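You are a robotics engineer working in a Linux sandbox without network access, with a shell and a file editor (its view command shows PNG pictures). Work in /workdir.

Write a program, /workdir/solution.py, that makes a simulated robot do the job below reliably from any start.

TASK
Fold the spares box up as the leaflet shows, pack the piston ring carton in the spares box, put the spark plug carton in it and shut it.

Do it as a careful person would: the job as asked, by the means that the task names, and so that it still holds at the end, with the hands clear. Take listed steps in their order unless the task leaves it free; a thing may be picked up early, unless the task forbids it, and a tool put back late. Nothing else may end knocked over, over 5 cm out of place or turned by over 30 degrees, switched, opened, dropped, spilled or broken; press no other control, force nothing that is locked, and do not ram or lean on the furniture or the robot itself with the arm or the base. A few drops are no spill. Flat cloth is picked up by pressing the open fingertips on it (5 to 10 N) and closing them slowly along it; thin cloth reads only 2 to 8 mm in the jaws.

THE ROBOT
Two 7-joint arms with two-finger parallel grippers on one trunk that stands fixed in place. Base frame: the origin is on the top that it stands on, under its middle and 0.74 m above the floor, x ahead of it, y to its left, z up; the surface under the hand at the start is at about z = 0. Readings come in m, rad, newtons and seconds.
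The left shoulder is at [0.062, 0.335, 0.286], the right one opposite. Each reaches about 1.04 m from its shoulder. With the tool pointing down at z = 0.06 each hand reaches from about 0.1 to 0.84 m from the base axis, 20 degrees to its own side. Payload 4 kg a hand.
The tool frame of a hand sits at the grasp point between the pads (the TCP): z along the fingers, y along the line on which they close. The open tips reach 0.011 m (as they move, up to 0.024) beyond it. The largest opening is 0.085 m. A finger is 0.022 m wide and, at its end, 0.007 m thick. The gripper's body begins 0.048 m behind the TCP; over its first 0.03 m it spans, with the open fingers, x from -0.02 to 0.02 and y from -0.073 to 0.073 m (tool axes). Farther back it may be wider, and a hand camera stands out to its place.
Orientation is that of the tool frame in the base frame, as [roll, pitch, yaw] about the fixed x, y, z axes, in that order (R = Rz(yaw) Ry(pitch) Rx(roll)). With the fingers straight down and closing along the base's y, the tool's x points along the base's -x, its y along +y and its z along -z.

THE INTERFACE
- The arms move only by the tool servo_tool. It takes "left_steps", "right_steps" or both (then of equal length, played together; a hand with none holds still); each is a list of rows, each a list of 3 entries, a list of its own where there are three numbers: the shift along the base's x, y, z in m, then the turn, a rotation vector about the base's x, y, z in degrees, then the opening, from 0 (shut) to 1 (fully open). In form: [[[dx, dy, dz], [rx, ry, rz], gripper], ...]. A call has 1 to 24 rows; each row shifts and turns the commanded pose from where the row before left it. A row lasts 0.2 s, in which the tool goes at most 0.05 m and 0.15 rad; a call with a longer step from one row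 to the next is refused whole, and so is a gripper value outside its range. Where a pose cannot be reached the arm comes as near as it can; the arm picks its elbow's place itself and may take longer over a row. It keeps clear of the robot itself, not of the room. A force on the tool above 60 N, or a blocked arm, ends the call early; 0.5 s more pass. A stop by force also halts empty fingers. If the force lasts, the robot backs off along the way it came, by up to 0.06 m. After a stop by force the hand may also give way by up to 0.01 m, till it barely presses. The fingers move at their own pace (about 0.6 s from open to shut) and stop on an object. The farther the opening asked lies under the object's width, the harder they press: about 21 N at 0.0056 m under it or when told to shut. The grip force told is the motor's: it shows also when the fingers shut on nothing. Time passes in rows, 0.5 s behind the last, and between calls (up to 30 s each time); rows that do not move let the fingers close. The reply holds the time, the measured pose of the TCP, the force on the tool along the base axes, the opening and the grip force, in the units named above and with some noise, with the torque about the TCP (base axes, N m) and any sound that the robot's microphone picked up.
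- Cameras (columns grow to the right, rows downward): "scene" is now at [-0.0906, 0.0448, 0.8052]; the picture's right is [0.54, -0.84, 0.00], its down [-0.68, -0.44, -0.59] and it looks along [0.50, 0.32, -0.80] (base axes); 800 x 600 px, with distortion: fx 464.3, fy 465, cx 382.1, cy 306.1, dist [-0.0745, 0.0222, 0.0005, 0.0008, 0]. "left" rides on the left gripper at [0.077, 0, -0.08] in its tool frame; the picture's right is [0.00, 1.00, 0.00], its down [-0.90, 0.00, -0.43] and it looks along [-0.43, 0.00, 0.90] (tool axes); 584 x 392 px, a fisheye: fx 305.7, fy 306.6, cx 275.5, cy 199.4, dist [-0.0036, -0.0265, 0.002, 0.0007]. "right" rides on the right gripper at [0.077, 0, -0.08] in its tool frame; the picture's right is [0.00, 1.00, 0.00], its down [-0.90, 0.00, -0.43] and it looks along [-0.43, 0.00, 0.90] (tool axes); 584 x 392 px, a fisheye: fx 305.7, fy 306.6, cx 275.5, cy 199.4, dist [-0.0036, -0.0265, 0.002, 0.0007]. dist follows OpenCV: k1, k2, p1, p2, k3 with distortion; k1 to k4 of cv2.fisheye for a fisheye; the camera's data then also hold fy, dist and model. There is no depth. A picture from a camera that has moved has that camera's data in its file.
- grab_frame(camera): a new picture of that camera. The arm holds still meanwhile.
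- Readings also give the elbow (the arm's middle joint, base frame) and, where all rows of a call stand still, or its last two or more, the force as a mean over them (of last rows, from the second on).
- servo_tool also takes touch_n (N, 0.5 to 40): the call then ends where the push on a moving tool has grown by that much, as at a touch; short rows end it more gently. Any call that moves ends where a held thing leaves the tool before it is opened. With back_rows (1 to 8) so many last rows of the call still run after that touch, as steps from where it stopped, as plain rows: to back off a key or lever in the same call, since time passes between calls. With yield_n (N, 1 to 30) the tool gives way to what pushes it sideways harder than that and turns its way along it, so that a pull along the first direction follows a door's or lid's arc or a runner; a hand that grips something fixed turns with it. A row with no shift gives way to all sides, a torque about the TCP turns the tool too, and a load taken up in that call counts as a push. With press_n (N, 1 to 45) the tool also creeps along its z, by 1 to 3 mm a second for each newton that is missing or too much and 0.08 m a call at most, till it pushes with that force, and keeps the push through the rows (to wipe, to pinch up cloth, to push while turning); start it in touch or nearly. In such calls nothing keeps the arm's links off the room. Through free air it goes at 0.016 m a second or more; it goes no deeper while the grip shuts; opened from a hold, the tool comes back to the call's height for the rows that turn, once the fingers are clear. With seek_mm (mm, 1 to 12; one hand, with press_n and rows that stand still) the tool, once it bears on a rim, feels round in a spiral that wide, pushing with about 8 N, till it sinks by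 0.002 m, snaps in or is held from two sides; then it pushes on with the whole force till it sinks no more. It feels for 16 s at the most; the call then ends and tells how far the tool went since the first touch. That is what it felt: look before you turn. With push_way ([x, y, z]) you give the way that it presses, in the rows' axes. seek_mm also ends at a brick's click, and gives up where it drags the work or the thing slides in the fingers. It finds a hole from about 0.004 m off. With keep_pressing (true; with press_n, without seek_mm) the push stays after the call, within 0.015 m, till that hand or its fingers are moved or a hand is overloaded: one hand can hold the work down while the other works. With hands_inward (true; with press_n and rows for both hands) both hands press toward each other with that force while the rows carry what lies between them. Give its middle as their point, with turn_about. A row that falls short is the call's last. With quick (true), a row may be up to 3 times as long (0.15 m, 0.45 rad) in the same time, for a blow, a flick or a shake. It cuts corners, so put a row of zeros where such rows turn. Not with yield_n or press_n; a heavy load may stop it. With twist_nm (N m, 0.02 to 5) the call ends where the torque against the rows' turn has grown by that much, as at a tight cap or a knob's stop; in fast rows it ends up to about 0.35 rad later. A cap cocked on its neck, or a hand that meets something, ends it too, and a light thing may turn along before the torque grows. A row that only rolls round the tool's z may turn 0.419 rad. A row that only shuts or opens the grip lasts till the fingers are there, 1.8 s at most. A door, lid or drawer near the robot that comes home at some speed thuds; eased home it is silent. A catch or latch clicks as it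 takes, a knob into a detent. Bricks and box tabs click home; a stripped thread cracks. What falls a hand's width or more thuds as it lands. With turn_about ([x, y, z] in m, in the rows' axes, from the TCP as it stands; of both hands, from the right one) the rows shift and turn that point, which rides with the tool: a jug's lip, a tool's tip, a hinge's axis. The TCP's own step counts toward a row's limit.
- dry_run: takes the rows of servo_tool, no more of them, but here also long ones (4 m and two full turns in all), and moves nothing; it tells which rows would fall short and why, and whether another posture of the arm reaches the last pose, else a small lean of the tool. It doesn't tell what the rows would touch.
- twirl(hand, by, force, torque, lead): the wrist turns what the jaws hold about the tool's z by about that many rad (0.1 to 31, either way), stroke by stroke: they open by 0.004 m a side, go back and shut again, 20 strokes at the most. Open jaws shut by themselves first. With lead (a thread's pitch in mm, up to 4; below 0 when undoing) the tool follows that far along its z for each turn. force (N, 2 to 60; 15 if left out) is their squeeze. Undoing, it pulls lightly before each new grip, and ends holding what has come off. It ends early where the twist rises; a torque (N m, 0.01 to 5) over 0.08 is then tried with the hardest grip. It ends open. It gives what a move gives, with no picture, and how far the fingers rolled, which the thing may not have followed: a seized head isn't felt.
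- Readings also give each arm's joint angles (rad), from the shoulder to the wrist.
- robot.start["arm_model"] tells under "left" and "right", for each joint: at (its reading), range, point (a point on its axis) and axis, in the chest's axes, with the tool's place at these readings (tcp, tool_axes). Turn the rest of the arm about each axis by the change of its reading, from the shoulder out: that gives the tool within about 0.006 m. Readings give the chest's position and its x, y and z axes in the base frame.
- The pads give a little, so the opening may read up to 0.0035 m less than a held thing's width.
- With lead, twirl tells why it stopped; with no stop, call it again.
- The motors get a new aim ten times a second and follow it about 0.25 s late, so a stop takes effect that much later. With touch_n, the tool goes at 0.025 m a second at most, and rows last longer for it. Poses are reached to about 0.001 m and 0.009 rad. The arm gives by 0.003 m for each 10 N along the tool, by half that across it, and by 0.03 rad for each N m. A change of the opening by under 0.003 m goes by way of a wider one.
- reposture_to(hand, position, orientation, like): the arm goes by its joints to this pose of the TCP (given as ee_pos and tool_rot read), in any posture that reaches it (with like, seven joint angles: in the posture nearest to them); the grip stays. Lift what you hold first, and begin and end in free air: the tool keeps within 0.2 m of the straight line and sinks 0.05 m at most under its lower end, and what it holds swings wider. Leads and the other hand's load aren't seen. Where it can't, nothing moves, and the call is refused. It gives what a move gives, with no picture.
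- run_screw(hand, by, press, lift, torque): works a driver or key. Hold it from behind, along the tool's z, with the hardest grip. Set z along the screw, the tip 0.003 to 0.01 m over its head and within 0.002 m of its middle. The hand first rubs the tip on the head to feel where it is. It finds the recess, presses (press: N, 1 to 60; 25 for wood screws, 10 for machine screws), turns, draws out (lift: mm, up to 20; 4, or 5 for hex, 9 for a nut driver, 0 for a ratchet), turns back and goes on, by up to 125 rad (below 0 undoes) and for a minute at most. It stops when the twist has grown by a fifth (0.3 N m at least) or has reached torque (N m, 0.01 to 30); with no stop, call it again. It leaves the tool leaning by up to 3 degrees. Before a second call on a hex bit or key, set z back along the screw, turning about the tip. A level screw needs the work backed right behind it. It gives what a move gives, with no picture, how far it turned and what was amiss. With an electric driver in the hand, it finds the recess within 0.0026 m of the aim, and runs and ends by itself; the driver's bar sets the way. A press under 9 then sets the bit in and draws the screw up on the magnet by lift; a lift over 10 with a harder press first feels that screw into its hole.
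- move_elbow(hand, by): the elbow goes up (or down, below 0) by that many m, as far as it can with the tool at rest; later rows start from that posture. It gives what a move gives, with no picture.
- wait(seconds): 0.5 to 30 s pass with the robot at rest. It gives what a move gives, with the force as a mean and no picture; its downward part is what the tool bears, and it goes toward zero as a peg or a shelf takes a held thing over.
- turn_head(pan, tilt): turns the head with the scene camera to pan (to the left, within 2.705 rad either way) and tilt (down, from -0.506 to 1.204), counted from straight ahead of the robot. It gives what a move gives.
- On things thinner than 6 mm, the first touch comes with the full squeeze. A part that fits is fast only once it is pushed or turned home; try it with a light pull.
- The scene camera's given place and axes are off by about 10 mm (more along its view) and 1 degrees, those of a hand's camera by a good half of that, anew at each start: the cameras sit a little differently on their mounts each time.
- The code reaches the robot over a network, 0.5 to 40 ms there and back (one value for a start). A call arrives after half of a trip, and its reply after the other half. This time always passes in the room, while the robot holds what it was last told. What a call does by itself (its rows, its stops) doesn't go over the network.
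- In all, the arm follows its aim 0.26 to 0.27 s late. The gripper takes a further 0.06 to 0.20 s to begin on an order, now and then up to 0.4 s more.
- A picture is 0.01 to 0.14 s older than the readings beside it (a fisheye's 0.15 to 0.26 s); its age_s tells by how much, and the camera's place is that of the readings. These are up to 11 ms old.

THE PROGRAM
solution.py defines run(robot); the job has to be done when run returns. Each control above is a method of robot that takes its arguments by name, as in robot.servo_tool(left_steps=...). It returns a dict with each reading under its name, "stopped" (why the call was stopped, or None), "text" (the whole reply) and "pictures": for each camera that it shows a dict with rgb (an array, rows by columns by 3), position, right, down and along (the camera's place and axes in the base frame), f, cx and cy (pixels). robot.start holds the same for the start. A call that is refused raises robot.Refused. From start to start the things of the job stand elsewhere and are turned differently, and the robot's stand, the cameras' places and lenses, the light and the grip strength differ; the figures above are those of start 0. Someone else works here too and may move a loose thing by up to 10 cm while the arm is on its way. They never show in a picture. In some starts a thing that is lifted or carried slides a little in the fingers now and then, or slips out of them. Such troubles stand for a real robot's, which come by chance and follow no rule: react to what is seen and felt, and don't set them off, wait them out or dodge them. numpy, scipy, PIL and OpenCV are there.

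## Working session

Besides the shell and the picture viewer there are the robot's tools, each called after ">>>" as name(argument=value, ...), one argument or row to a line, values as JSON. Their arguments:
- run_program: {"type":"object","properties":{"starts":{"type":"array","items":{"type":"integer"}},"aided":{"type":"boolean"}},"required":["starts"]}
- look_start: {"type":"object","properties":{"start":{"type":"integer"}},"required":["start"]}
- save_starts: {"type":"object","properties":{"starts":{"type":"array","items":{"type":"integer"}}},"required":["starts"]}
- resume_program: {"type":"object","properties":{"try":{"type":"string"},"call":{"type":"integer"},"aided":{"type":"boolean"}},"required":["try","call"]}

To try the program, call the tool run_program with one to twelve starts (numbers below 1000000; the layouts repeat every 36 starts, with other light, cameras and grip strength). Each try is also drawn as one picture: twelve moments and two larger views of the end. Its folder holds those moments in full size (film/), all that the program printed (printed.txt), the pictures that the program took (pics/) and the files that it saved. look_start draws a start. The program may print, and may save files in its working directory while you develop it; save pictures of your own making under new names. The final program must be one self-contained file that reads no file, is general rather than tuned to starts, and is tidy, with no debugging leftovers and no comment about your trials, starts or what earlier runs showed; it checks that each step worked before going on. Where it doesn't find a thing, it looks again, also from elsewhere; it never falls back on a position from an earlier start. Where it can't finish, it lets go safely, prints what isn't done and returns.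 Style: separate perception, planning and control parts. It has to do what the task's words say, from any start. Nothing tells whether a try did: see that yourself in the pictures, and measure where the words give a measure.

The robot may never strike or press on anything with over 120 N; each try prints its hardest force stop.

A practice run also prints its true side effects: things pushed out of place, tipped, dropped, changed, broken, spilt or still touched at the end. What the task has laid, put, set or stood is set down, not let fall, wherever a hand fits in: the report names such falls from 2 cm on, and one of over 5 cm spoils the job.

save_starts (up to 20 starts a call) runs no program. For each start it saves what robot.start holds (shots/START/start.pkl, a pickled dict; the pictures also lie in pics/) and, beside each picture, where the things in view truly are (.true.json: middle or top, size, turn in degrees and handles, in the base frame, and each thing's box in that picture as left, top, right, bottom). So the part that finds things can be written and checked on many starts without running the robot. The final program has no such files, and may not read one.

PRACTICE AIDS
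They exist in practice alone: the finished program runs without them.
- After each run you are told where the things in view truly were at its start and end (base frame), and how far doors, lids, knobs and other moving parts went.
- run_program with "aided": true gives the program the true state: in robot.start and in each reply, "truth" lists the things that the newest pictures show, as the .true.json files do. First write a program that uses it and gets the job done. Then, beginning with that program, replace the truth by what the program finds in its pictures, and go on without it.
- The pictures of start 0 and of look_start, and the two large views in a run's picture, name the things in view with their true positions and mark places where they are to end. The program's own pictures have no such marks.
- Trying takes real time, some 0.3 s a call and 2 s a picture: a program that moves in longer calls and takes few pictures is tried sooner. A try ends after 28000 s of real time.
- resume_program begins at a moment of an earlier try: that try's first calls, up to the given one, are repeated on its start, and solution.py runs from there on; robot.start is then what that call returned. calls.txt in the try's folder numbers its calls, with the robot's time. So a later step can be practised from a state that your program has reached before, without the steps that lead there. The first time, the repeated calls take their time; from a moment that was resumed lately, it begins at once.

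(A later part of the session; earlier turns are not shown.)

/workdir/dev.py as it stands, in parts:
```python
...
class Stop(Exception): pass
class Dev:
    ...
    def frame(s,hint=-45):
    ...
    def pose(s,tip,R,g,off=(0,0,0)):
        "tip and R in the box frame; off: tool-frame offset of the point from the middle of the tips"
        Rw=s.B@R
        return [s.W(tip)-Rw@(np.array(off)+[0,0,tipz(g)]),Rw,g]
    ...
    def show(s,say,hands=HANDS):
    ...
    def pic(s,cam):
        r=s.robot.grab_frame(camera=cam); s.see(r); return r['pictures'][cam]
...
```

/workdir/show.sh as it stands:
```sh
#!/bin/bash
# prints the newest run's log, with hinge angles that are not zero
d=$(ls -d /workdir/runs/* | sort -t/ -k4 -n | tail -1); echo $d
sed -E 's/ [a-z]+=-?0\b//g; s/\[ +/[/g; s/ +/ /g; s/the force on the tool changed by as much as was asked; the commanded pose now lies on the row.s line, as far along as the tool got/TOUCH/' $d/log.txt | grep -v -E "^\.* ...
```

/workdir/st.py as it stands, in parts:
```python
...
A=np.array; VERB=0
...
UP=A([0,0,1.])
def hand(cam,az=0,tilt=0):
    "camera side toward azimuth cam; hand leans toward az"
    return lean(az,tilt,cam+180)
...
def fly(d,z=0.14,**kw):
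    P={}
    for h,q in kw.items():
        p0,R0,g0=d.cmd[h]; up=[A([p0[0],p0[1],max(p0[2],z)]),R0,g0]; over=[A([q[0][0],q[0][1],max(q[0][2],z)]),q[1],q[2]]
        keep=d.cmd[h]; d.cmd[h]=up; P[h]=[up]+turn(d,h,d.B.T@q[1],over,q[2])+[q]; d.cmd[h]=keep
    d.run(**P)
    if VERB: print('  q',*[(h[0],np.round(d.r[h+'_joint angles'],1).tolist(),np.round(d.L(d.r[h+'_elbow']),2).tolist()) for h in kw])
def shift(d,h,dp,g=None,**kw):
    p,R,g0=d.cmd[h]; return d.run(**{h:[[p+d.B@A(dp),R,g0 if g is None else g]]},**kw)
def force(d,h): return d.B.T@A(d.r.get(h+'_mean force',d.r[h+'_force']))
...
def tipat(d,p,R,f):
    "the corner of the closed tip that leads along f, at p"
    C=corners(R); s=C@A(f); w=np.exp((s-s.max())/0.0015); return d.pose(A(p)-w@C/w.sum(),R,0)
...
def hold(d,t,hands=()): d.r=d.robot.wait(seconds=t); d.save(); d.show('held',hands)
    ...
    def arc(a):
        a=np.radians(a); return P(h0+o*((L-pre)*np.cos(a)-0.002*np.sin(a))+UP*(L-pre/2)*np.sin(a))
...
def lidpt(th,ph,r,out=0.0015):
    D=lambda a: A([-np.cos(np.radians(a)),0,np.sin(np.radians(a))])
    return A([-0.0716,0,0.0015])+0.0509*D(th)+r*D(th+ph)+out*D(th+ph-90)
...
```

```bash
cd /workdir; cat dev.py; cat st.py; cat log.sh
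```

```text
import numpy as np, time, os, pickle
from scipy.spatial.transform import Rotation as Rot
np.set_printoptions(precision=4,suppress=True,linewidth=200)
def Rof(rpy): return Rot.from_euler('xyz',rpy).as_matrix()
DOWN=np.diag([-1.,1,-1])
def Rz(d): return Rot.from_euler('z',d,degrees=True).as_matrix()
def Ry(d): return Rot.from_euler('y',d,degrees=True).as_matrix()
def Rx(d): return Rot.from_euler('x',d,degrees=True).as_matrix()
def angles(r):
    return ' '.join('%s=%.0f'%(''.join(w[0] for w in t['name'].split()[2:])+('l' if t['name'].endswith('lid') else ''),t['now']) for t in sorted(r.get('truth',[]),key=lambda t:t['name']) if t['name'].startswith('spares box') and 'now' in t)
HANDS=('left','right')
def tipz(g): return float(np.interp(g,[0,0.1,0.25,0.5,0.75,0.9,1],[0.0239,0.0241,0.0239,0.022,0.018,0.0142,0.0108]))
class Stop(Exception): pass
class Dev:
    def __init__(s,robot,state=None):
        s.robot=robot; s.r=r=robot.start
        s.cmd={h:[np.array(r[h+'_ee_pos']),Rof(r[h+'_tool_rot']),min(1,max(0,r[h+'_width']/0.085))] for h in HANDS}
        s.T={}; s.n=0
        if r['time_s']>0:
            import glob
            for f in sorted(glob.glob('/workdir/runs/*/state.pkl'),reverse=True):
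                S=pickle.load(open(f,'rb')); k=(r['time_s'],tuple(np.round(r['left_ee_pos'],3)))
                k=next((q for q in S if abs(q[0]-k[0])<0.25 and np.linalg.norm(np.subtract(q[1],k[1]))<0.003),None)
                if k in S: s.__dict__.update(S[k]); print('resumed from',f); break
            else: print('no state')
        s.S={}
        s.see(r)
    def save(s):
        import copy
        s.S[(s.r['time_s'],tuple(np.round(s.r['left_ee_pos'],3)))]=copy.deepcopy({k:v for k,v in s.__dict__.items() if k not in('robot','r','S')})
        pickle.dump(s.S,open('state.pkl','wb'))
    def see(s,r):
        for t in r.get('truth',[]): s.T[t['name']]=t
    def frame(s,hint=-45):
        s.frame0(hint)
        P={'right side':(0,.0864),'left side':(0,-.0864),'front wall':(.0715,0),'back wall':(-.0716,0)}
        A=[(0,0)];Bq=[s.c[:2]]
        T={t['name']:t for t in s.r['truth']}
        for n,p in P.items():
            if 'spares box '+n in T: A.append(p);Bq.append(T['spares box '+n]['pivot'][:2])
        A=np.array(A,float);Bq=np.array(Bq)
        s.c[:2]=Bq.mean(0)-s.B[:2,:2]@A.mean(0)
    def frame0(s,hint):
        b=s.T['spares box']; yaw=b['yaw']-90
        yaw=(yaw-hint+90)%180-90+hint
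        s.c=np.array([*b['centre'][:2],0]); s.yaw=yaw; s.B=Rz(yaw)
    def W(s,p): return s.c+s.B@np.array(p,float)
    def L(s,p): return s.B.T@(np.array(p,float)-s.c)
    def pose(s,tip,R,g,off=(0,0,0)):
        "tip and R in the box frame; off: tool-frame offset of the point from the middle of the tips"
        Rw=s.B@R
        return [s.W(tip)-Rw@(np.array(off)+[0,0,tipz(g)]),Rw,g]
    def run(s,step=0.04,rstep=0.13,say='',still=0,**kw):
        paths={h:kw.pop(h) for h in HANDS if h in kw}
        rows={h:[] for h in paths}; poses={h:[] for h in paths}
        cur={h:s.cmd[h] for h in paths}
        for k in range(max(len(p) for p in paths.values())):
            seg={}; n=1
            for h,p in paths.items():
                q=p[min(k,len(p)-1)]; dp=q[0]-cur[h][0]; rv=Rot.from_matrix(q[1]@cur[h][1].T).as_rotvec()
                seg[h]=(dp,rv,q); n=max(n,int(np.ceil(max(np.linalg.norm(dp)/step,np.linalg.norm(rv)/rstep)-1e-6)))
            for h,(dp,rv,q) in seg.items():
                for i in range(n):
                    g=cur[h][2]+(q[2]-cur[h][2])*(i+1)/n
                    rows[h].append([list(dp/n),list(np.degrees(rv/n)),float(min(1,max(0,g)))])
                    poses[h].append([cur[h][0]+dp*(i+1)/n,Rot.from_rotvec(rv*(i+1)/n).as_matrix()@cur[h][1],g])
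                cur[h]=q
        for h in paths:
            rows[h]+=[[[0,0,0],[0,0,0],float(cur[h][2])]]*still; poses[h]+=[cur[h]]*still
        N=len(rows[h])
        for i in range(0,N,24):
            r=s.robot.servo_tool(**{h+'_steps':rows[h][i:i+24] for h in paths},**kw)
            s.r=r; s.see(r)
            if r['stopped'] and 'left the tool' in r['text']:
                import re
                k=int(re.search(r'stopped in row (\d+)',r['text']).group(1)); print('left the tool, row',k)
                for h in paths: s.cmd[h]=[np.array(r[h+'_ee_pos']),Rof(r[h+'_tool_rot']),poses[h][i+k-1][2]]
                return s.run(step=step,rstep=rstep,say=say,**{h:poses[h][i+k-1:] for h in paths},**kw)
            if r['stopped'] and 'now lies on the row' not in r['text']:
                for h in paths: s.cmd[h]=[np.array(r[h+'_ee_pos']),Rof(r[h+'_tool_rot']),s.cmd[h][2]]
                s.show('STOPPED '+say,paths); s.save(); raise Stop()
            if r['stopped']:
                for h in paths:
                    m=np.array(r[h+'_ee_pos']); P=[s.cmd[h]]+poses[h][i:i+24]; best=None
                    for a,b in zip(P,P[1:]):
                        d=b[0]-a[0]; t=np.clip((m-a[0])@d/(d@d+1e-12),0,1); e=np.linalg.norm(a[0]+t*d-m)
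                        if best is None or e<best[0]: best=(e,a[0]+t*d,b[1],b[2])
                    s.cmd[h]=list(best[1:])
                break
            for h in paths: s.cmd[h]=poses[h][min(i+23,N-1)]
            if 'short by' in r['text']:
                s.show('SHORT '+say,paths); print(r['left_joint angles'],r['right_joint angles']); raise Stop()
        s.save()
        if say or r['stopped'] or 'short' in r['text']: s.show(say,paths)
        return r
    def tip(s,h):
        r=s.r; return s.L(np.array(r[h+'_ee_pos'])+Rof(r[h+'_tool_rot'])[:,2]*tipz(r[h+'_width']/0.085))
    def show(s,say,hands=HANDS):
        r=s.r; o=f"{say} t={r['time_s']}"
        for h in hands:
            e=s.B.T@(np.array(r[h+'_ee_pos'])-s.cmd[h][0]); F=s.B.T@np.array(r.get(h+'_mean force',r[h+'_force']))
            o+=f" {h[0]}:tip{np.round(s.tip(h)*1000,1)} e{np.round(e*1000,1)} F{np.round(F,1)} w{r[h+'_width']*1000:.0f}"
        T={t['name']:t for t in r.get('truth',[])}
        if 'spares box' in T:
            b=T['spares box']; o+=f" box{np.round(s.L(b['centre'])*1000)} y{(b['yaw']-s.yaw)%180-90:.0f} t{b['tilt']}"
        o+=' | '+angles(r)
        extra=[l for l in r['text'].split('\n') if not l.startswith(('time_s','left_','right_','chest','head','left joints','right joints'))]
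        print(o,' '.join(extra)[:260])
    def pic(s,cam):
        r=s.robot.grab_frame(camera=cam); s.see(r); return r['pictures'][cam]
def lean(az,tilt,yaw):
    "hand leans by tilt toward azimuth az; camera side points to yaw+180"
    return Rz(az)@Ry(tilt)@Rz(yaw-az)@DOWN
import builtins
_log=open('log.txt','a',buffering=1)
def print(*a): builtins.print(*a,file=_log)
from dev import *
A=np.array; VERB=0
def unit(a): a=np.radians(a); return A([np.cos(a),np.sin(a),0])
UP=A([0,0,1.])
def hand(cam,az=0,tilt=0):
    "camera side toward azimuth cam; hand leans toward az"
    return lean(az,tilt,cam+180)
def corners(R,h=0.0):
    return A([R@[x,y,-z] for x in(-0.011,0.011) for y in(-0.007,0.007) for z in(0,h)])
def low(R): return corners(R)[:,2].min()
def turn(d,h,R,p=None,g=0):
    "poses that turn to R (box frame) avoiding the wrist's dead zone"
    sh=A([0.062,0.335 if h=='left' else -0.335,0]); p0,R0,_=d.cmd[h]; p1=p0 if p is None else p[0]; R1=d.B@R
    def split(R,p,near=0):
        z=R[:,2]; ax=np.cross([0,0,-1],z); n=np.linalg.norm(ax); t=ax/(n+1e-12)*np.arctan2(n,-z[2])
        x=(Rot.from_rotvec(-t).as_matrix()@R)[:,0]; w=p-0.31*z-sh; az=np.degrees(np.arctan2(w[1],w[0]))
        return t,az+near+(np.degrees(np.arctan2(x[1],x[0]))-az-near+180)%360-180
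    q7=np.degrees(d.r[h+'_joint angles'][6]); t0,y0=split(R0,p0,-q7 if h=='left' else q7); t1,y1=split(R1,p1)
    return [[p0+(p1-p0)*k,Rot.from_rotvec(t0+(t1-t0)*k).as_matrix()@Rz(y0+(y1-y0)*k+180)@DOWN,g] for k in np.linspace(0,1,5)[1:]]
def fly(d,z=0.14,**kw):
    P={}
    for h,q in kw.items():
        p0,R0,g0=d.cmd[h]; up=[A([p0[0],p0[1],max(p0[2],z)]),R0,g0]; over=[A([q[0][0],q[0][1],max(q[0][2],z)]),q[1],q[2]]
        keep=d.cmd[h]; d.cmd[h]=up; P[h]=[up]+turn(d,h,d.B.T@q[1],over,q[2])+[q]; d.cmd[h]=keep
    d.run(**P)
    if VERB: print('  q',*[(h[0],np.round(d.r[h+'_joint angles'],1).tolist(),np.round(d.L(d.r[h+'_elbow']),2).tolist()) for h in kw])
def shift(d,h,dp,g=None,**kw):
    p,R,g0=d.cmd[h]; return d.run(**{h:[[p+d.B@A(dp),R,g0 if g is None else g]]},**kw)
def force(d,h): return d.B.T@A(d.r.get(h+'_mean force',d.r[h+'_force']))
def press(d,h,N,say='press'):
    "from just above the card"
    shift(d,h,[0,0,0.003-low(d.B.T@d.cmd[h][1])-d.tip(h)[2]-0.002],step=0.005,still=2)
    for k in range(4):
        F=force(d,h); e=A([0,0,N])-F
        if abs(e[2])<0.12*N and np.hypot(*F[:2])<0.12*N+0.5: break
        shift(d,h,-e*[1/3000,1/3000,1/2200],step=0.005,still=2)
    d.show(say,[h])
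def above(d,p,R,z=0.015): return d.pose([p[0],p[1],z-low(R)],R,0)
def push_pose(d,hinge,o,n,a,r,R,h=0.0):
    "tip against the back of a panel that has turned by a from direction o toward n"
    a=np.radians(a); e=o*np.cos(a)+n*np.sin(a); f=n*np.cos(a)-o*np.sin(a)
    C=corners(R,h); s=C@f; w=np.exp((s-s.max())/0.0015); c=w@C/w.sum(); c=c+f*(s.max()-c@f)
    return d.pose(A(hinge)+e*r-f*0.0015-c,R,0)
def tipat(d,p,R,f):
    "the corner of the closed tip that leads along f, at p"
    C=corners(R); s=C@A(f); w=np.exp((s-s.max())/0.0015); return d.pose(A(p)-w@C/w.sum(),R,0)
def meet(d,h,e,o,R,N=11):
    "tip on the table against the edge at e; returns the leading edge's offset, where the edge is, and the preload"
    C=corners(R); lowc=C[C[:,2]<C[:,2].min()+0.001]; lowc=lowc[lowc@o<(lowc@o).min()+0.001]; c=lowc.mean(0)
    P=lambda p: d.pose(p-c,R,0); e=A([e[0],e[1],0])
    d.run(**{h:[P(e+o*0.006+UP*0.006)]},step=0.02)
    d.run(**{h:[P(e+o*0.006-UP*0.0007)]},step=0.004,still=2)
    shift(d,h,-o*0.011-UP*max(0,(d.tip(h)+c)[2]),step=0.003,still=2)
    for k in range(3):
        F=force(d,h)@o
        if F>0.85*N: break
        shift(d,h,-o*min(0.005,(N-F)/1600),step=0.003,still=2)
    d.show('met',[h]); now=d.tip(h)+c; cmd=d.L(d.cmd[h][0]+d.cmd[h][1][:,2]*0.0239)+c
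    return P,now,(now-cmd)@o
def curl(th,ph,r=0.0493,v=0):
    D=lambda a: A([np.cos(np.radians(a)),0,np.sin(np.radians(a))])
    return A([0.0715,v,0.0015])+0.051*D(th)+0.0069*D(th+ph/2)+r*D(th+ph)
def hold(d,t,hands=()): d.r=d.robot.wait(seconds=t); d.save(); d.show('held',hands)
def fold(d,h,hinge,az,L,R,top,Rf,N=11,secs=8,sink=0.0):
    o=unit(az); H=A([*hinge,0.0015]); r=L-0.009
    P,now,pre=meet(d,h,H+o*L,o,R,N); h0=now-o*L; h0[2]=0
    def arc(a):
        a=np.radians(a); return P(h0+o*((L-pre)*np.cos(a)-0.002*np.sin(a))+UP*(L-pre/2)*np.sin(a))
    d.run(**{h:[arc(a) for a in(3,6,9,12,15,20,25,30,35,40)]},still=1,say='arc')
    d.run(**{h:[P(h0+o*(L*0.77+0.008)+UP*L*0.62),P(h0+o*(L+0.008)+UP*L*0.4),P(h0+o*(L+0.008)+UP*0.003)]},step=0.02,say='off')
    def S(a):
        if a>65: return push_pose(d,H,o,UP,a,r,Rf(a))
        b=np.radians(a); return P(h0+o*(L*np.cos(b)-0.003)+UP*(0.0015+L*np.sin(b)-np.interp(a,[10,60],[0.007,0.009])))
    d.run(**{h:[S(a) for a in(10,15,22,30,40,50,60,75,90)]},still=1,say='up')
    d.run(**{h:[S(a) for a in np.linspace(90,top,7)[1:]]},still=1,say='over')
    if sink: shift(d,h,-UP*sink,step=0.002,still=1,say='sunk')
    hold(d,secs,[h])
    d.run(**{h:[S(a) for a in np.linspace(top,70 if top>130 else 45,6)]},say='back')
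def ear(d,h,s,f,cam,pitch=0,gap=0.014):
    "s side sign, f front sign"
    Q=Rx(-s*2); O=A([0,0.0865*s,0.0015])
    J=lambda u,a,b,w=0.014,tilt=2: d.pose(O+Q@[f*u,-s*(a+b)/2,w],Rx(-s*tilt)@hand(cam,0,pitch),min(1,abs(b-a)/0.085))
    fly(d,z=0.09,**{h:J(0.118,-0.05,-0.05,0.07,18)})
    d.run(**{h:[J(0.118,-0.042,-0.042,0.011,18)]},step=0.02)
    d.run(**{h:[J(0.118,0.007,0.007,0.008,18)]},step=0.01,still=1,say='e25')
    d.run(**{h:[J(0.116,0.022,0.022,0.008,18),J(0.105,0.028,0.028,0.010,12)]},step=0.01,still=1,say='e55')
    d.run(**{h:[J(0.105,0.027,-0.012)]},still=3)
    d.run(**{h:[J(0.085,0.030,-0.010),J(0.06,0.032,-0.006),J(0.036,0.028,-0.002)]},step=0.01,still=1,say='e130')
    d.run(**{h:[J(0.036,0.028+(gap-0.029)*k,-0.002+0.001*k) for k in(0.25,0.5,0.75,1)]},still=3,say='pinch')
    d.run(**{h:[J(0.036,0.026,-0.002),J(0.036,0.026,-0.002),J(0.036,0.026,-0.002,0.07)]},step=0.015,still=2,say='off')
def sides(d):
    RH=hand(90,-80,22); RL=hand(90)
    fly(d,right=above(d,(0,-0.03),RH,0.03),left=d.pose([0,0.155,0.06],RL,0))
    press(d,'right',24)
    fold(d,'left',(0,0.0865),90,0.051,RL,147,lambda a:RL,sink=0.004)
    shift(d,'right',[0,0,0.03]); d.frame()
    R=hand(180,90,0); J=lambda g,z=0.022: d.pose([0,0.0865,z],R,g)
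    fly(d,z=0.09,left=J(0.4,0.075),right=d.pose([0.15,-0.1,0.15],hand(45,-90,10),0))
    d.run(left=[J(0.4)],step=0.02); d.run(left=[J(0)],still=2,say='grip')
    d.c=Rz(-45)@[0.12,0.525,0]; d.yaw=-45; d.B=Rz(-45)
    d.run(left=[J(0)],step=0.01,rstep=0.04,still=2,say='moved')
    d.run(left=[J(0.4),J(0.4),J(0.4),J(0.4,0.075)],say='up'); d.frame()
    RH=hand(90,90,12); RL=hand(90)
    fly(d,z=0.09,left=above(d,(0,0.04),RH,0.03))
    fly(d,z=0.09,right=d.pose([0,-0.155,0.06],RL,0))
    press(d,'left',30)
    fold(d,'right',(0,-0.0865),-90,0.051,RL,147,lambda a:hand(90,-90,np.interp(a,[60,130],[0,25])),sink=0.004)
def ears(d):
    shift(d,'right',[0,-0.01,0.03]); d.frame()
    ear(d,'right',-1,-1,0,8); ear(d,'right',-1,1,0)
    shift(d,'left',[0,0,0.03]); d.frame()
    RH=hand(0,-85,10)
    fly(d,z=0.10,left=d.pose([0,0.15,0.08],hand(180,90,18),0),right=d.pose([0.0,-0.03,0.08],RH,0))
    fly(d,z=0.05,right=above(d,(0,-0.01),RH,0.02))
    press(d,'right',12)
    for f in(-1,1): ear(d,'left',1,f,180)
    shift(d,'right',[0,0,0.03]); d.frame()
def front(d):
    v=-0.018; RH=hand(170,170,12); RL=hand(0)
    d.run(left=[d.pose([0.02,0.15,0.09],hand(180,90,10),0)])
    fly(d,z=0.07,right=d.pose([0.19,v,0.08],hand(0,-90,10),0))
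    fly(d,z=0.09,left=d.pose([-0.03,0.0,0.09],RH,0))
    fly(d,z=0.06,left=above(d,(-0.04,v),RH,0.02),right=d.pose([0.2,v,0.04],RL,0))
    press(d,'left',22)
    P,now,pre=meet(d,'right',(0.1787,v),unit(0),RL,10)
    Q=lambda th,ph: P(now+curl(th,ph)-curl(0,0)-A([np.interp(th,[0,7,25],[pre,pre,0.004]),0,0.0005]))
    d.run(right=[Q(t,2*t) for t in(1.5,3,4.5,6,8,10,12,14,16)],still=1,say='curl')
    d.run(right=[P(curl(10,20,v=v)+[0.012,0,0]),P(A([0.19,v,0.01]))],step=0.01,still=1,say='off')
    P,now,pre=meet(d,'right',(0.1787,v),unit(0),RL,8)
    Q=lambda th,ph: P(now+curl(th,ph)-curl(0,0)-A([np.interp(th,[0,7,25],[pre,pre,0.003]),0,min(0.005,th*0.001)]))
    d.run(right=[Q(t,min(2*t,30+t)) for t in(2,4,6,8,10,12,14,17,20,23,26,29,32,35)],still=2,say='curl')
    d.run(right=[P(curl(20,40,v=v)+[0.012,0,-0.008]),P(A([0.195,v,0.03]))],step=0.01,still=1,say='off')
def roll(d):
    v=-0.018
    def J(p,w,t,dy=0.0):
        "inner finger's tip (dy outward of its pad face) at p"
        return d.pose(p,Ry(t)@hand(90,-90,8),w/0.085,off=(0,-w/2-dy,0))
    fly(d,z=0.03,right=J([0.195,v,0.02],0,0,0.007))
    def Q(th,ph,w,t):
        a=np.radians(th+ph); p=curl(th,ph,0.036,v)+0.0015*A([np.sin(a),0,-np.cos(a)])
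        if th+ph<90: p[0]=curl(th,ph)[0]
        return J(p-[0.002,0,0],w,t,0.007)
    d.run(right=[Q(*q) for q in((20,40,0,0),(30,55,0,0),(40,62,0.01,0),(55,70,0.03,5),(70,72,0.045,10))],step=0.008,still=2,say='roll')
    for q in((80,78,0.05,10),(88,88,0.048,10)): d.run(right=[Q(*q)],step=0.008,still=2,say='roll')
    d.run(right=[J([u,v,z],w,t) for u,z,w,t in((0.036,0.045,0.04,8),(0.036,0.035,0.038,5),(0.036,0.025,0.038,3),(0.037,0.015,0.038,0),(0.038,0.008,0.037,0))],step=0.008,still=1,say='down')
    for u,z,w,t in((0.046,0.008,0.028,0),(0.056,0.008,0.018,0),(0.068,0.008,0.0,0),(0.068,0.006,0.0,0),(0.068,0.004,0.0,0),(0.068,0.002,0.0,0),(0.068,0.0,0.0,0)):
        d.run(right=[J([u,v,z],w,t)],step=0.008,still=4,say='pinch'); print('   ',d.r['right_grip_force'],[k for k in d.r if 'sound' in k])
    shift(d,'left',[0,0,0.08])
    d.c=Rz(-45)@[0.21,0.525,0]
    d.run(right=[J([0.068,v,0.006],0,0)],step=0.015,still=2,say='moved')
    d.run(right=[J([0.053,v,0.006],0.030,0)],still=3,say='open')
    d.run(right=[J([0.053,v,0.08],0.030,0)],still=1,say='open'); d.frame()
def wings(d):
    RH=hand(90,-80,20); RL=hand(90); u=-0.2
    fly(d,z=0.09,left=d.pose([u,0.14,0.06],RL,0))
    fly(d,z=0.09,right=above(d,(u,-0.03),RH,0.03))
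    press(d,'right',26)
    fold(d,'left',(u,0.082),90,0.0435,RL,155,lambda a:RL)
    shift(d,'right',[0,0,0.03]); d.frame()
    RH=hand(90,90,12)
    fly(d,z=0.05,right=d.pose([u,-0.14,0.05],hand(90,-90,10),0))
    fly(d,z=0.08,left=above(d,(u,0.035),RH,0.03))
    press(d,'left',30)
    fold(d,'right',(u,-0.082),-90,0.0435,RL,157,lambda a:hand(90,-90,np.interp(a,[60,130],[0,25])))
    shift(d,'left',[0,0,0.03]); d.frame()
def flap(d):
    RL=hand(180)
    fly(d,z=0.08,left=d.pose([-0.315,0,0.05],RL,0))
    fly(d,z=0.08,right=above(d,(-0.16,0),hand(0,-30,18),0.03))
    press(d,'right',28)
    fold(d,'left',(-0.2557,0),180,0.0433,RL,108,lambda a:RL,secs=1)
    shift(d,'right',[0,0,0.07]); d.frame()
def lidpt(th,ph,r,out=0.0015):
    D=lambda a: A([-np.cos(np.radians(a)),0,np.sin(np.radians(a))])
    return A([-0.0716,0,0.0015])+0.0509*D(th)+r*D(th+ph)+out*D(th+ph-90)
def lidpose(d,th,ph,r=0.118,R=None):
    R=hand(180) if R is None else R
    if th+ph<85:
        e=lidpt(th,ph,0.1332,0); return tipat(d,[e[0]+0.0005,0,max(0.003,e[2]-np.interp(th+ph,[30,70],[0.022,0.015]))],R,[1,0,0])
    a=np.radians(th+ph); return tipat(d,lidpt(th,ph,r),R,[np.sin(a),0,np.cos(a)])
def back(d):
    H=A([-0.0716,0,0.0015]); R0=Ry(-20)@hand(180)
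    def G(th,g,up=0,pull=0): return d.pose(H+Ry(th)@(A([-0.195-pull,0.082,0.017])-H+R0@[0,0,-up]),Ry(th)@R0,g)
    fly(d,z=0.09,left=G(0,0.4,0.05))
    fly(d,z=0.08,right=above(d,(0.03,-0.015),hand(0,-10,25),0.03))
    press(d,'right',20)
    d.run(left=[G(0,0.4)],step=0.02); d.run(left=[G(0,0)],still=2,say='grip')
    for a in(5,15,30,45,55): d.run(left=[G(t,0,0,0.001) for t in np.linspace(a-10 if a>5 else 0,a,3)[1:]],still=1,say='swing')
    d.run(left=[G(t,0,0,0.001) for t in(48,41,34,27)])
    d.run(left=[G(27,0.3)],still=3,say='open'); d.run(left=[G(27,0.3,0.05)],say='out')
    fly(d,z=0.16,left=d.pose([-0.275,0,0.14],hand(180),0))
    d.run(left=[d.pose([-0.28,0,0.012],hand(180),0)])
    d.run(left=[lidpose(d,a,0) for a in(8,14,20,25,30,40,50,60,70,80,90)],step=0.02,still=1,say='up')
    d.run(left=[lidpose(d,90,a) for a in(5,10,15,20,24)],step=0.02,still=1,say='lid')
    hold(d,8,['left'])
    d.run(left=[lidpose(d,*a) for a in((90,15),(75,10),(60,10),(45,10),(35,10))],step=0.03,still=1,say='back')
    shift(d,'right',[0,0,0.08]); d.frame()
def shut(d):
    R=hand(0,-10,25)
    fly(d,z=0.08,right=tipat(d,[0.059,-0.012,0.07],R,[-1,0,0]))
    d.run(right=[tipat(d,[0.059,-0.012,0.0515],R,[-1,0,0])],step=0.005,still=2,say='hold')
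    RL=hand(180,180,10)
    d.run(left=[lidpose(d,*a) for a in((40,10),(55,15),(70,15),(85,15))],step=0.02,still=1,say='up')
    def T(ph,r):
        a=np.radians(ph); return tipat(d,lidpt(90,ph,r),RL,[1,0,0.3]) if ph<60 else tipat(d,lidpt(90,ph,r)+[0,0,np.interp(ph,[80,90],[0,0.0038])],RL,[1,0,0.3])
    d.run(left=[T(*a) for a in((20,0.118),(30,0.115),(40,0.11))],step=0.01,still=2)
    def go(*L):
        for a in L:
            d.run(left=[T(*a)],step=0.01,still=2); d.show('shut%d'%a[0])
            if np.linalg.norm(force(d,'left'))>20: raise Stop()
    go((48,0.105),(55,0.10),(60,0.10),(65,0.10),(70,0.10),(75,0.10),(80,0.10))
    shift(d,'right',[0.004,0,0.012],step=0.005,still=1,say='aside'); shift(d,'right',[0.04,0,0.02],still=1,say='aside')
    go((85,0.10),(88,0.1),(90,0.1),(92,0.1))
    hold(d,8,['left'])
    shift(d,'left',[0,0,0.01],step=0.003,still=2,say='up'); shift(d,'left',[0,0,0.08],step=0.02,still=2,say='up')
    hold(d,10); hold(d,30)
#!/bin/bash
cd /workdir; ./show.sh | sed -E 's/ e\[[^]]*\]//g; s/ t=[0-9.]+//' | cut -c1-${2:-220} | tail -${1:-40}
```

>>> resume_program(
  try="038_start14",
  call=165,
  aided=true,
)

```text
start 14: the program ran to its end; ended at 490 s after 65 calls; force stops 0; side effects: spares box flap is still touched; picture: runs/040_start14/film.png
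truly, at the start (base frame, m): spares box middle [0.421, 0.282, 0.002], turned 48.0 degrees; piston ring carton middle [0.58, 0.014, 0.009], turned 60.0 degrees; spares box inside top [0.42, 0.283, 0.003], turned 48.0 degrees; spark plug carton middle [0.673, 0.068, 0.011], turned 50.0 degrees; spares box right back ear middle [0.424, 0.43, 0.002], turned to 0.0 degrees (shut 90.0, open 0.0); spares box right side middle [0.496, 0.365, 0.002], turned to -0.0 degrees (shut 90.0, open 0.0); spares box back wall middle [0.349, 0.347, 0.002], turned to -0.0 degrees (shut 90.0, open 0.0); spares box right lid wing middle [0.346, 0.486, 0.002], turned to 0.0 degrees (shut 90.0, open 0.0); spares box right front ear middle [0.569, 0.3, 0.002], turned to -0.0 degrees (shut 90.0, open 0.0); bottle cap middle [0.587, -0.615, 0.194], turned 135.0 degrees; spares box lid middle [0.28, 0.408, 0.002], turned to 0.0 degrees (shut 90.0, open 0.0); spares box front wall middle [0.494, 0.217, 0.002], turned to -0.0 degrees (shut 90.0, open 0.0); spares box wall top middle [0.515, 0.197, 0.002], turned to -0.0 degrees (shut 90.0, open 0.0); spares box left back ear middle [0.274, 0.263, 0.002], turned to 0.0 degrees (shut 90.0, open 0.0); spares box left side middle [0.346, 0.198, 0.002], turned to -0.0 degrees (shut 90.0, open 0.0); spares box inner wall middle [0.536, 0.178, 0.002], turned to -0.0 degrees (shut 90.0, open 0.0)
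truly, at the end (base frame, m): spares box middle [0.513, 0.228, 0.002], turned 43.0 degrees; piston ring carton middle [0.58, 0.014, 0.009], turned 60.0 degrees; spark plug carton middle [0.673, 0.068, 0.011], turned 50.0 degrees; spares box lid flap middle [0.544, 0.195, 0.144], turned to -2.8 degrees (shut 90.0, open 0.0); spares box wall top middle [0.56, 0.179, 0.053], turned to 80.9 degrees (shut 90.0, open 0.0); spares box lid middle [0.496, 0.246, 0.091], turned to 61.5 degrees (shut 90.0, open 0.0); spares box front wall middle [0.562, 0.176, 0.027], turned to 89.5 degrees (shut 90.0, open 0.0); spares box inner wall middle [0.558, 0.181, 0.028], turned to 98.2 degrees (shut 90.0, open 0.0); spares box right lid wing middle [0.566, 0.293, 0.078], turned to 89.4 degrees (shut 90.0, open 0.0); spares box left lid wing middle [0.446, 0.18, 0.078], turned to 90.6 degrees (shut 90.0, open 0.0); spares box right side middle [0.576, 0.288, 0.027], turned to 89.6 degrees (shut 90.0, open 0.0); spares box left side middle [0.45, 0.169, 0.027], turned to 89.3 degrees (shut 90.0, open 0.0); spares box back wall middle [0.462, 0.283, 0.027], turned to 82.4 degrees (shut 90.0, open 0.0); spares box right back ear middle [0.508, 0.318, 0.027], turned to 89.1 degrees (shut 90.0, open 0.0); spares box left back ear middle [0.424, 0.238, 0.027], turned to 89.1 degrees (shut 90.0, open 0.0); fallen leaf middle [0.768, 0.073, 0.002], turned 100.0 degrees
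truly, parts that move: spares box right back ear turns from 90 (shut) to 0 (open) degrees: 0 at the start, 0 to 90 on the way, 89.1 at the end; spares box right side turns from 90 (shut) to 0 (open) degrees: -0 at the start, -0 to 89.8 on the way, 89.6 at the end; spares box back wall turns from 90 (shut) to 0 (open) degrees: -0 at the start, -0.1 to 90.5 on the way, 82.4 at the end; spares box right lid wing turns from 90 (shut) to 0 (open) degrees: 0 at the start, 0 to 151.7 on the way, 89.4 at the end; spares box right front ear turns from 90 (shut) to 0 (open) degrees: -0 at the start, -0 to 89.6 on the way, 89.6 at the end; spares box lid turns from 90 (shut) to 0 (open) degrees: 0 at the start, -0.4 to 88.2 on the way, 61.5 at the end; spares box front wall turns from 90 (shut) to 0 (open) degrees: -0 at the start, -0 to 89.5 on the way, 89.5 at the end; spares box wall top turns from 90 (shut) to 0 (open) degrees: -0 at the start, -0 to 80.9 on the way, 80.9 at the end
```

```bash
cd /workdir; ./log.sh 60 260 | sed -E 's/ y0 t0//; s/ w0//g; s/ (lbe|rbe|lfe|rfe|ls|rs|fw|wt|iw)=(8|9)[0-9]//g'
```

```text
/workdir/runs/040_start14
resumed from /workdir/runs/038_start14/state.pkl
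press r:tip[-160.1 -0.6 5.4] F[0.3 -1.9 25.1] box[-1. 1. 2.] | llw=91 rlw=90 
met l:tip[-309.4 0.9 0.3] F[-10.7 -1. 6. ] box[-1. 1. 2.] | llw=91 rlw=90 
arc l:tip[-300. 1. 26.7] F[-13.6 -0.1 4.6] box[0. 0. 2.] | llw=91 lf=38 rlw=90 
off l:tip[-316.4 1.9 2.4] F[0.3 0.6 -0.1] box[1. 1. 2.] | llw=91 lf=14 rlw=90 
up l:tip[-268. 0.9 35.1] F[-2.2 -0.1 0.6] box[1. 1. 2.] | llw=91 lf=90 rlw=90 
over l:tip[-257.4 0.8 34.4] F[-3.4 0.3 -1.5] box[1. 1. 2.] | llw=91 lf=107 rlw=90 
held l:tip[-257.3 0.8 34.4] F[-2.9 0.5 -0.1] box[1. 1. 2.] | llw=91 lf=107 rlw=90 
back l:tip[-291.7 1.9 24.3] F[-0.2 0.5 0.2] box[1. 1. 2.] | llw=91 lf=58 rlw=90 
press r:tip[29.9 -16.3 7.1] F[-0.1 -1.5 19. ] box[2. -0. 2.] | lf=58 rlw=90 
grip l:tip[-193.2 82.3 15.9] F[1. -2. 0.2] w3 box[2. -0. 2.] | lf=58 rlw=90 
swing l:tip[-191.7 82.1 26.6] F[2.4 -2. -1. ] w3 box[2. -0. 2.] | bw=4 ll=1 lf=58 rlw=90 
swing l:tip[-185.7 82.5 47.8] F[3.1 -2.1 -3.8] w3 box[1. 1. 2.] | bw=13 ll=2 lf=58 rlw=90 
swing l:tip[-169.8 83.4 76. ] F[0.4 -0.6 -4.1] w3 box[1. 1. 2.] y0 t1 | bw=27 ll=3 lf=58 rlw=90 
swing l:tip[-147.5 82.9 99.3] F[-2.1 0.6 -3. ] w3 box[1. 1. 2.] | bw=42 ll=3 lf=58 rlw=90 
swing l:tip[-129.4 82.9 111.3] F[-1.8 -0.4 -2.4] w3 box[1. 1. 2.] | bw=53 ll=2 lf=58 rlw=90 
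open l:tip[-173.4 83.8 70.7] F[0.3 0.2 0.1] w26 box[2. 1. 2.] | bw=17 lf=58 rlw=90 
out l:tip[-166.9 83.7 121.3] F[-0.4 -0.4 1. ] w26 box[2. 1. 2.] | bw=17 lf=58 rlw=90 
up l:tip[-82. 1.3 170.4] F[-0.7 -0. 0.7] box[2. 1. 2.] | bw=83 llw=91 ll=10 lf=58 rlw=90 
lid l:tip[-35.2 1.8 160.5] F[-1.7 0.1 0.2] box[2. 1. 2.] | bw=90 llw=91 ll=23 lf=58 rlw=90 
held l:tip[-34.8 1.6 160.8] F[-1. 0.1 0.3] box[2. 1. 2.] | bw=90 llw=91 ll=23 lf=58 rlw=90 
back l:tip[-217. 1.2 105.3] F[-0.2 -0.4 -0.7] box[2. 1. 2.] | bw=45 llw=91 ll=10 lf=58 rlw=90 
hold r:tip[69.9 -12.1 54.3] F[0.4 -2.7 8.3] box[0. 0. 2.] | bw=45 llw=91 ll=10 lf=58 rlw=90 
up l:tip[-66.4 2. 167.7] F[-0.2 -0.2 0.1] box[0. 0. 2.] | bw=86 llw=91 ll=15 lf=58 rlw=90 
shut48 l:tip[-4.7 1. 121.4] F[-0.6 -0.1 1.2] r:tip[70. -11.8 54.3] F[1.4 -1.5 8.6] box[0. 0. 2.] | bw=90 llw=91 ll=48 lf=58 rlw=90 
shut55 l:tip[0.3 1.3 108.8] F[0. 0. 1.1] r:tip[70. -11.8 54.3] F[1. -1.6 8.9] box[0. 0. 2.] | bw=90 llw=91 ll=55 lf=58 rlw=90 
shut60 l:tip[2.8 1.5 103.7] F[-4.2 -1.3 5.5] r:tip[73.8 -11.7 52.2] F[4.9 -0.1 6.6] box[0. 0. 2.] | bw=90 llw=91 ll=59 lf=50 rlw=90 
shut65 l:tip[4.4 1.4 96.2] F[-8.6 -1.5 6.9] r:tip[78.2 -11.8 50.5] F[9.2 1.8 3.7] box[0. 0. 2.] | bw=87 llw=91 ll=67 lf=34 rlw=90 
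shut70 l:tip[11.6 0.9 85.9] F[-2.6 0. 2.6] r:tip[71.2 -13. 46.4] F[4.2 0.1 0.4] box[-12. 1. 2.] y-2 t0 | bw=86 llw=91 ll=77 lf=-1 rlw=90 
shut75 l:tip[14.3 1.3 78.3] F[-1. -0.7 2. ] r:tip[69.8 -13.1 47. ] F[1.7 -0.1 -0.6] box[-13. 1. 2.] y-2 t0 | bw=88 llw=91 ll=79 lf=-20 rlw=90 
shut80 l:tip[16. 1.1 70.2] F[-0.2 -0.2 3. ] r:tip[69.5 -12.9 47.2] F[1.3 -0.3 -1.3] box[-14. 2. 2.] y-2 t0 | bw=88 llw=91 ll=83 lf=-33 rlw=90 
aside r:tip[73. -12.4 59.8] F[0.5 0.5 0.2] box[-14. 2. 2.] y-2 t0 | bw=88 llw=91 ll=83 lf=-30 rlw=90 
aside r:tip[113.3 -13.7 79.2] F[0.6 -0.4 -0.4] box[-14. 2. 2.] y-2 t0 | bw=89 llw=91 ll=83 lf=-6 rlw=90 
shut85 l:tip[17.1 1. 63. ] F[0.5 -0.1 0.6] r:tip[113.2 -13.6 79.4] F[0.3 0.2 -0.1] box[-14. 2. 2.] y-2 t0 | bw=90 llw=91 ll=86 lf=-6 rlw=90 
shut88 l:tip[18.3 1.7 58.6] F[0.2 0.3 1.1] r:tip[113.2 -13.6 79.3] F[-0. 0.3 -0.2] box[-14. 2. 2.] y-2 t0 | bw=90 llw=91 ll=88 lf=-6 rlw=90 
shut90 l:tip[18.3 1.5 58.1] F[-1.4 -0.4 5.8] r:tip[113.3 -13.7 79.4] F[-0.1 0. -0.1] box[-14. 2. 2.] y-2 t0 | bw=90 llw=91 ll=88 lf=-6 rlw=90 
shut92 l:tip[18.4 1.3 57.6] F[-2.4 -1.7 11.7] r:tip[113.1 -13.7 79.4] F[0.1 0.3 -0.1] box[-14. 2. 2.] y-2 t0 | bw=90 llw=91 ll=88 lf=-12 rlw=90 
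held l:tip[18.6 1.4 57.6] F[-2.2 -1.7 11.7] box[-14. 2. 2.] y-2 t0 | bw=90 llw=91 ll=88 lf=-12 rlw=90 
up l:tip[18. 1.6 62.7] F[-0.6 0.2 0.5] box[-14. 2. 2.] y-2 t0 | bw=90 llw=91 ll=86 lf=-6 rlw=90 
up l:tip[18.4 1.8 141.3] F[-0.3 -0.3 1. ] box[-13. 1. 2.] y-2 t0 | bw=82 llw=91 ll=62 lf=-3 rlw=90 
held box[-13. 1. 2.] y-2 t0 | bw=82 llw=91 ll=62 lf=-3 rlw=89 
held box[-13. 1. 2.] y-2 t0 | bw=82 llw=91 ll=62 lf=-3 rlw=89 
```

View /workdir/runs/040_start14/film.png

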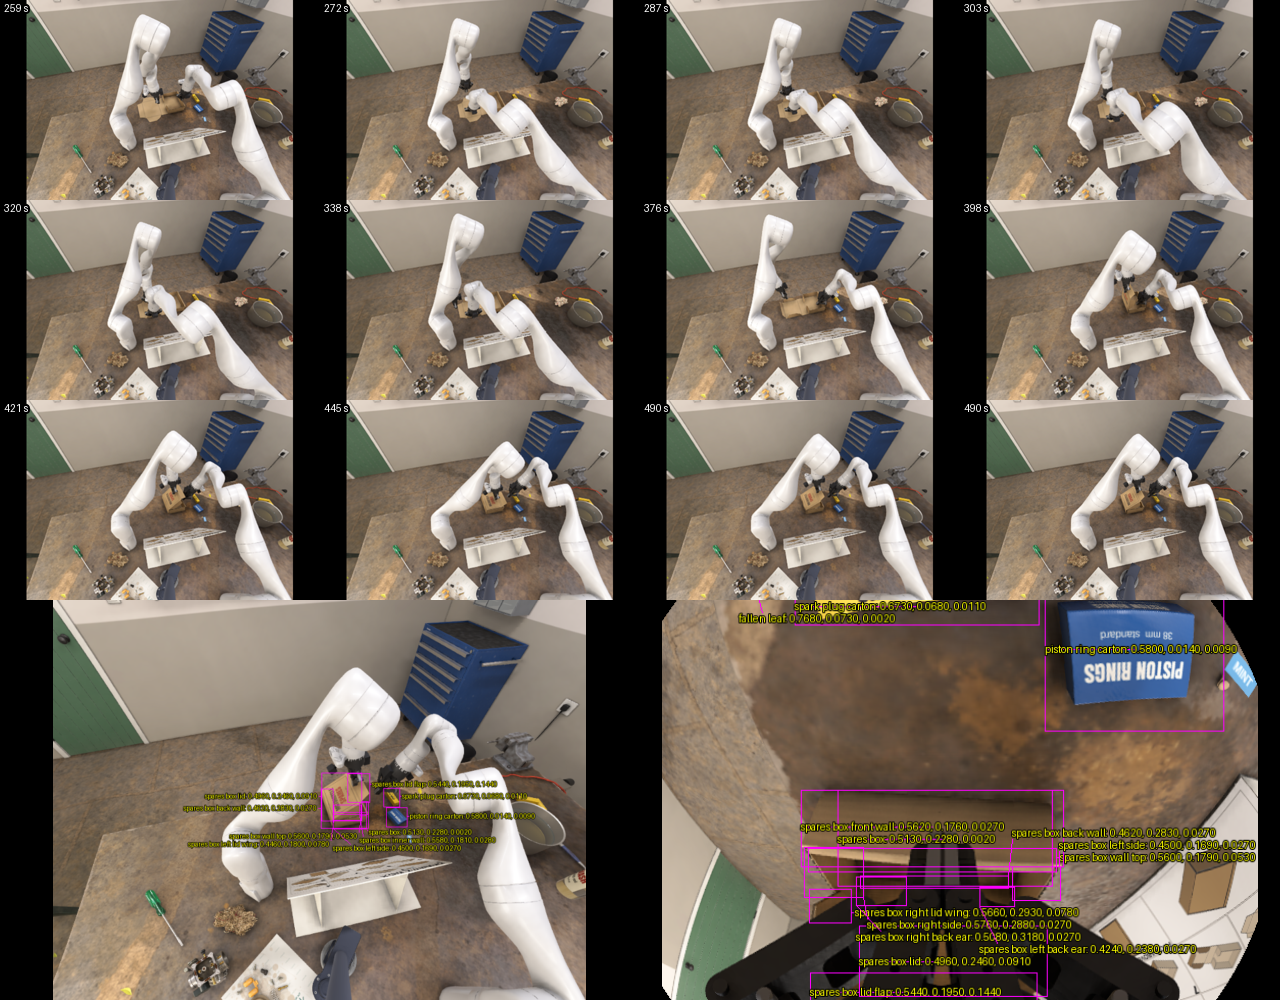

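```bash
cd /workdir
cat >> st.py <<'E'
def finger(d,p,R,w,f):
    "the +y finger's corner that leads along f, at p"
    C=A([R@[x,w/2+y,0] for x in(-0.011,0.011) for y in(0,0.007)]); s=C@A(f); k=np.exp((s-s.max())/0.0015)
    return d.pose(A(p)-k@C/k.sum(),R,w/0.085)
def shut(d):
    R=hand(0,-10,25); RL=hand(90,180,33)
    def T(th,ph,r,w):
        a=np.radians(th+ph); return finger(d,lidpt(th,ph,r),RL,w,[np.sin(a),0,np.cos(a)])
    shift(d,'left',[-0.03,0,0]); q=T(35,10,0.12,0); q[0]=q[0]+d.B@[-0.03,0,0]
    fly(d,z=0.1,left=q)
    fly(d,z=0.08,right=tipat(d,[0.061,-0.012,0.07],R,[-1,0,0]))
    d.run(right=[tipat(d,[0.061,-0.012,0.0515],R,[-1,0,0])],step=0.005,still=2,say='hold')
    d.run(left=[T(*a,0.12,0) for a in((40,10),(55,15),(70,15),(85,15))],step=0.02,still=1,say='up')
    d.run(left=[T(90,*a) for a in((20,0.118,0),(30,0.11,0.02),(40,0.095,0.05),(47,0.08,0.085))],step=0.01,still=2,say='wings')
    R=hand(0,-55,9)
    d.run(right=[tipat(d,[0.075,-0.012,0.06],hand(0,-10,25),[-1,0,0]),tipat(d,[0.11,0,0.07],R,[-1,0,0])],still=1,say='aside')
    d.run(left=[T(90,a,0.076,0.085) for a in(53,59,65)],step=0.01,still=2,say='lid')
    def F(f,ph=65):
        b=np.radians(f-90+ph); e=lidpt(90,ph,0.1332,0)+0.0433*A([np.cos(b),0,-np.sin(b)])
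        return tipat(d,[e[0]+0.0005,0,max(0.0565,e[2]-0.011)],R,[-1,0,0])
    for f in(50,60,70,80,90,97,103): d.run(right=[F(f)],step=0.006,still=1); d.show('tuck%d'%f)
    p0=d.cmd['left'][0].copy()
    def go(*L):
        for a in L:
            q=[p0-UP*0.069*(np.tan(np.radians(25))-np.tan(np.radians(90-a))),d.cmd['left'][1],1]
            d.run(left=[q],step=0.005,still=1); d.show('shut%d'%a)
            if np.linalg.norm(force(d,'left'))>25: raise Stop()
    go(68,71,74,77)
    shift(d,'right',[0.03,0,0.005],step=0.01,still=1,say='aside'); shift(d,'right',[0.04,0,0.04],still=1,say='aside')
    go(82,86,90,92,94)
    hold(d,8,['left'])
    shift(d,'left',[-0.003,0,0.01],step=0.003,still=2,say='up'); shift(d,'left',[-0.03,0,0.12],step=0.02,still=2,say='up')
    hold(d,10); hold(d,30)
E
cat > solution.py <<'E'
import sys; sys.path.insert(0,'/workdir')
from st import *
def run(robot):
    d=Dev(robot); d.frame()
    shut(d); d.pic('left'); d.pic('right')
E
cut -c1-90 runs/040_start14/calls.txt | sed -n '196,212p'; grep -n "back l" runs/040_start14/log.txt | cut -c1-60
```

```text
196 386.5 s servo_tool
197 387.9 s servo_tool
198 389.2 s servo_tool
199 390.2 s servo_tool
200 392.0 s servo_tool
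201 393.3 s servo_tool
202 397.5 s servo_tool
203 399.3 s servo_tool
204 407.8 s wait
205 410.4 s servo_tool
206 411.5 s servo_tool
207 413.2 s servo_tool
208 415.0 s servo_tool
209 418.0 s servo_tool
210 420.8 s servo_tool
211 422.1 s servo_tool
212 423.5 s servo_tool
```

>>> resume_program(
  try="040_start14",
  call=206,
  aided=true,
)

```text
start 14: the program ran to its end; ended at 503 s after 33 calls; force stops 0; side effects: none; picture: runs/041_start14/film.png
truly, at the start (base frame, m): spares box middle [0.421, 0.282, 0.002], turned 48.0 degrees; piston ring carton middle [0.58, 0.014, 0.009], turned 60.0 degrees; spares box inside top [0.42, 0.283, 0.003], turned 48.0 degrees; spark plug carton middle [0.673, 0.068, 0.011], turned 50.0 degrees; spares box right back ear middle [0.424, 0.43, 0.002], turned to 0.0 degrees (shut 90.0, open 0.0); spares box right side middle [0.496, 0.365, 0.002], turned to -0.0 degrees (shut 90.0, open 0.0); spares box back wall middle [0.349, 0.347, 0.002], turned to -0.0 degrees (shut 90.0, open 0.0); spares box right lid wing middle [0.346, 0.486, 0.002], turned to 0.0 degrees (shut 90.0, open 0.0); spares box right front ear middle [0.569, 0.3, 0.002], turned to -0.0 degrees (shut 90.0, open 0.0); bottle cap middle [0.587, -0.615, 0.194], turned 135.0 degrees; spares box lid middle [0.28, 0.408, 0.002], turned to 0.0 degrees (shut 90.0, open 0.0); spares box front wall middle [0.494, 0.217, 0.002], turned to -0.0 degrees (shut 90.0, open 0.0); spares box wall top middle [0.515, 0.197, 0.002], turned to -0.0 degrees (shut 90.0, open 0.0); spares box left back ear middle [0.274, 0.263, 0.002], turned to 0.0 degrees (shut 90.0, open 0.0); spares box left side middle [0.346, 0.198, 0.002], turned to -0.0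 degrees (shut 90.0, open 0.0); spares box inner wall middle [0.536, 0.178, 0.002], turned to -0.0 degrees (shut 90.0, open 0.0)
truly, at the end (base frame, m): spares box middle [0.524, 0.217, 0.002], turned 44.0 degrees; piston ring carton middle [0.58, 0.014, 0.009], turned 60.0 degrees; spark plug carton middle [0.673, 0.068, 0.011], turned 50.0 degrees; spares box wall top middle [0.572, 0.168, 0.053], turned to 80.9 degrees (shut 90.0, open 0.0); spares box front wall middle [0.574, 0.166, 0.027], turned to 89.5 degrees (shut 90.0, open 0.0); spares box inner wall middle [0.569, 0.171, 0.028], turned to 98.2 degrees (shut 90.0, open 0.0); spares box lid middle [0.519, 0.222, 0.05], turned to 94.5 degrees (shut 90.0, open 0.0); spares box right front ear middle [0.613, 0.209, 0.027], turned to 89.6 degrees (shut 90.0, open 0.0); spares box back wall middle [0.473, 0.269, 0.027], turned to 87.6 degrees (shut 90.0, open 0.0); spares box right back ear middle [0.517, 0.307, 0.027], turned to 89.5 degrees (shut 90.0, open 0.0); spares box right lid wing middle [0.579, 0.278, 0.031], turned to 89.1 degrees (shut 90.0, open 0.0); spares box left side middle [0.462, 0.157, 0.027], turned to 89.6 degrees (shut 90.0, open 0.0); spares box right side middle [0.586, 0.278, 0.027], turned to 89.6 degrees (shut 90.0, open 0.0); fallen leaf middle [0.768, 0.073, 0.002], turned 100.0 degrees; pebble middle [0.52, -0.042, 0.002], turned -175.0 degrees; sweet wrapper middle [0.514, -0.065, 0.0], its own corners [[0.527, -0.048, 0.0], [0.492, -0.067, 0.0], [0.5, -0.082, 0.0], [0.535, -0.064, 0.0]], 100% lying open
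truly, parts that move: spares box right back ear turns from 90 (shut) to 0 (open) degrees: 0 at the start, 0 to 90 on the way, 89.5 at the end; spares box right side turns from 90 (shut) to 0 (open) degrees: -0 at the start, -0 to 89.8 on the way, 89.6 at the end; spares box back wall turns from 90 (shut) to 0 (open) degrees: -0 at the start, -0.1 to 90.5 on the way, 87.6 at the end; spares box right lid wing turns from 90 (shut) to 0 (open) degrees: 0 at the start, 0 to 90.1 on the way, 89.1 at the end; spares box right front ear turns from 90 (shut) to 0 (open) degrees: -0 at the start, -0 to 89.6 on the way, 89.6 at the end; spares box lid turns from 90 (shut) to 0 (open) degrees: 0 at the start, -0.4 to 94.5 on the way, 94.5 at the end; spares box front wall turns from 90 (shut) to 0 (open) degrees: -0 at the start, -0 to 89.5 on the way, 89.5 at the end; spares box wall top turns from 90 (shut) to 0 (open) degrees: -0 at the start, -0 to 80.9 on the way, 80.9 at the end
```

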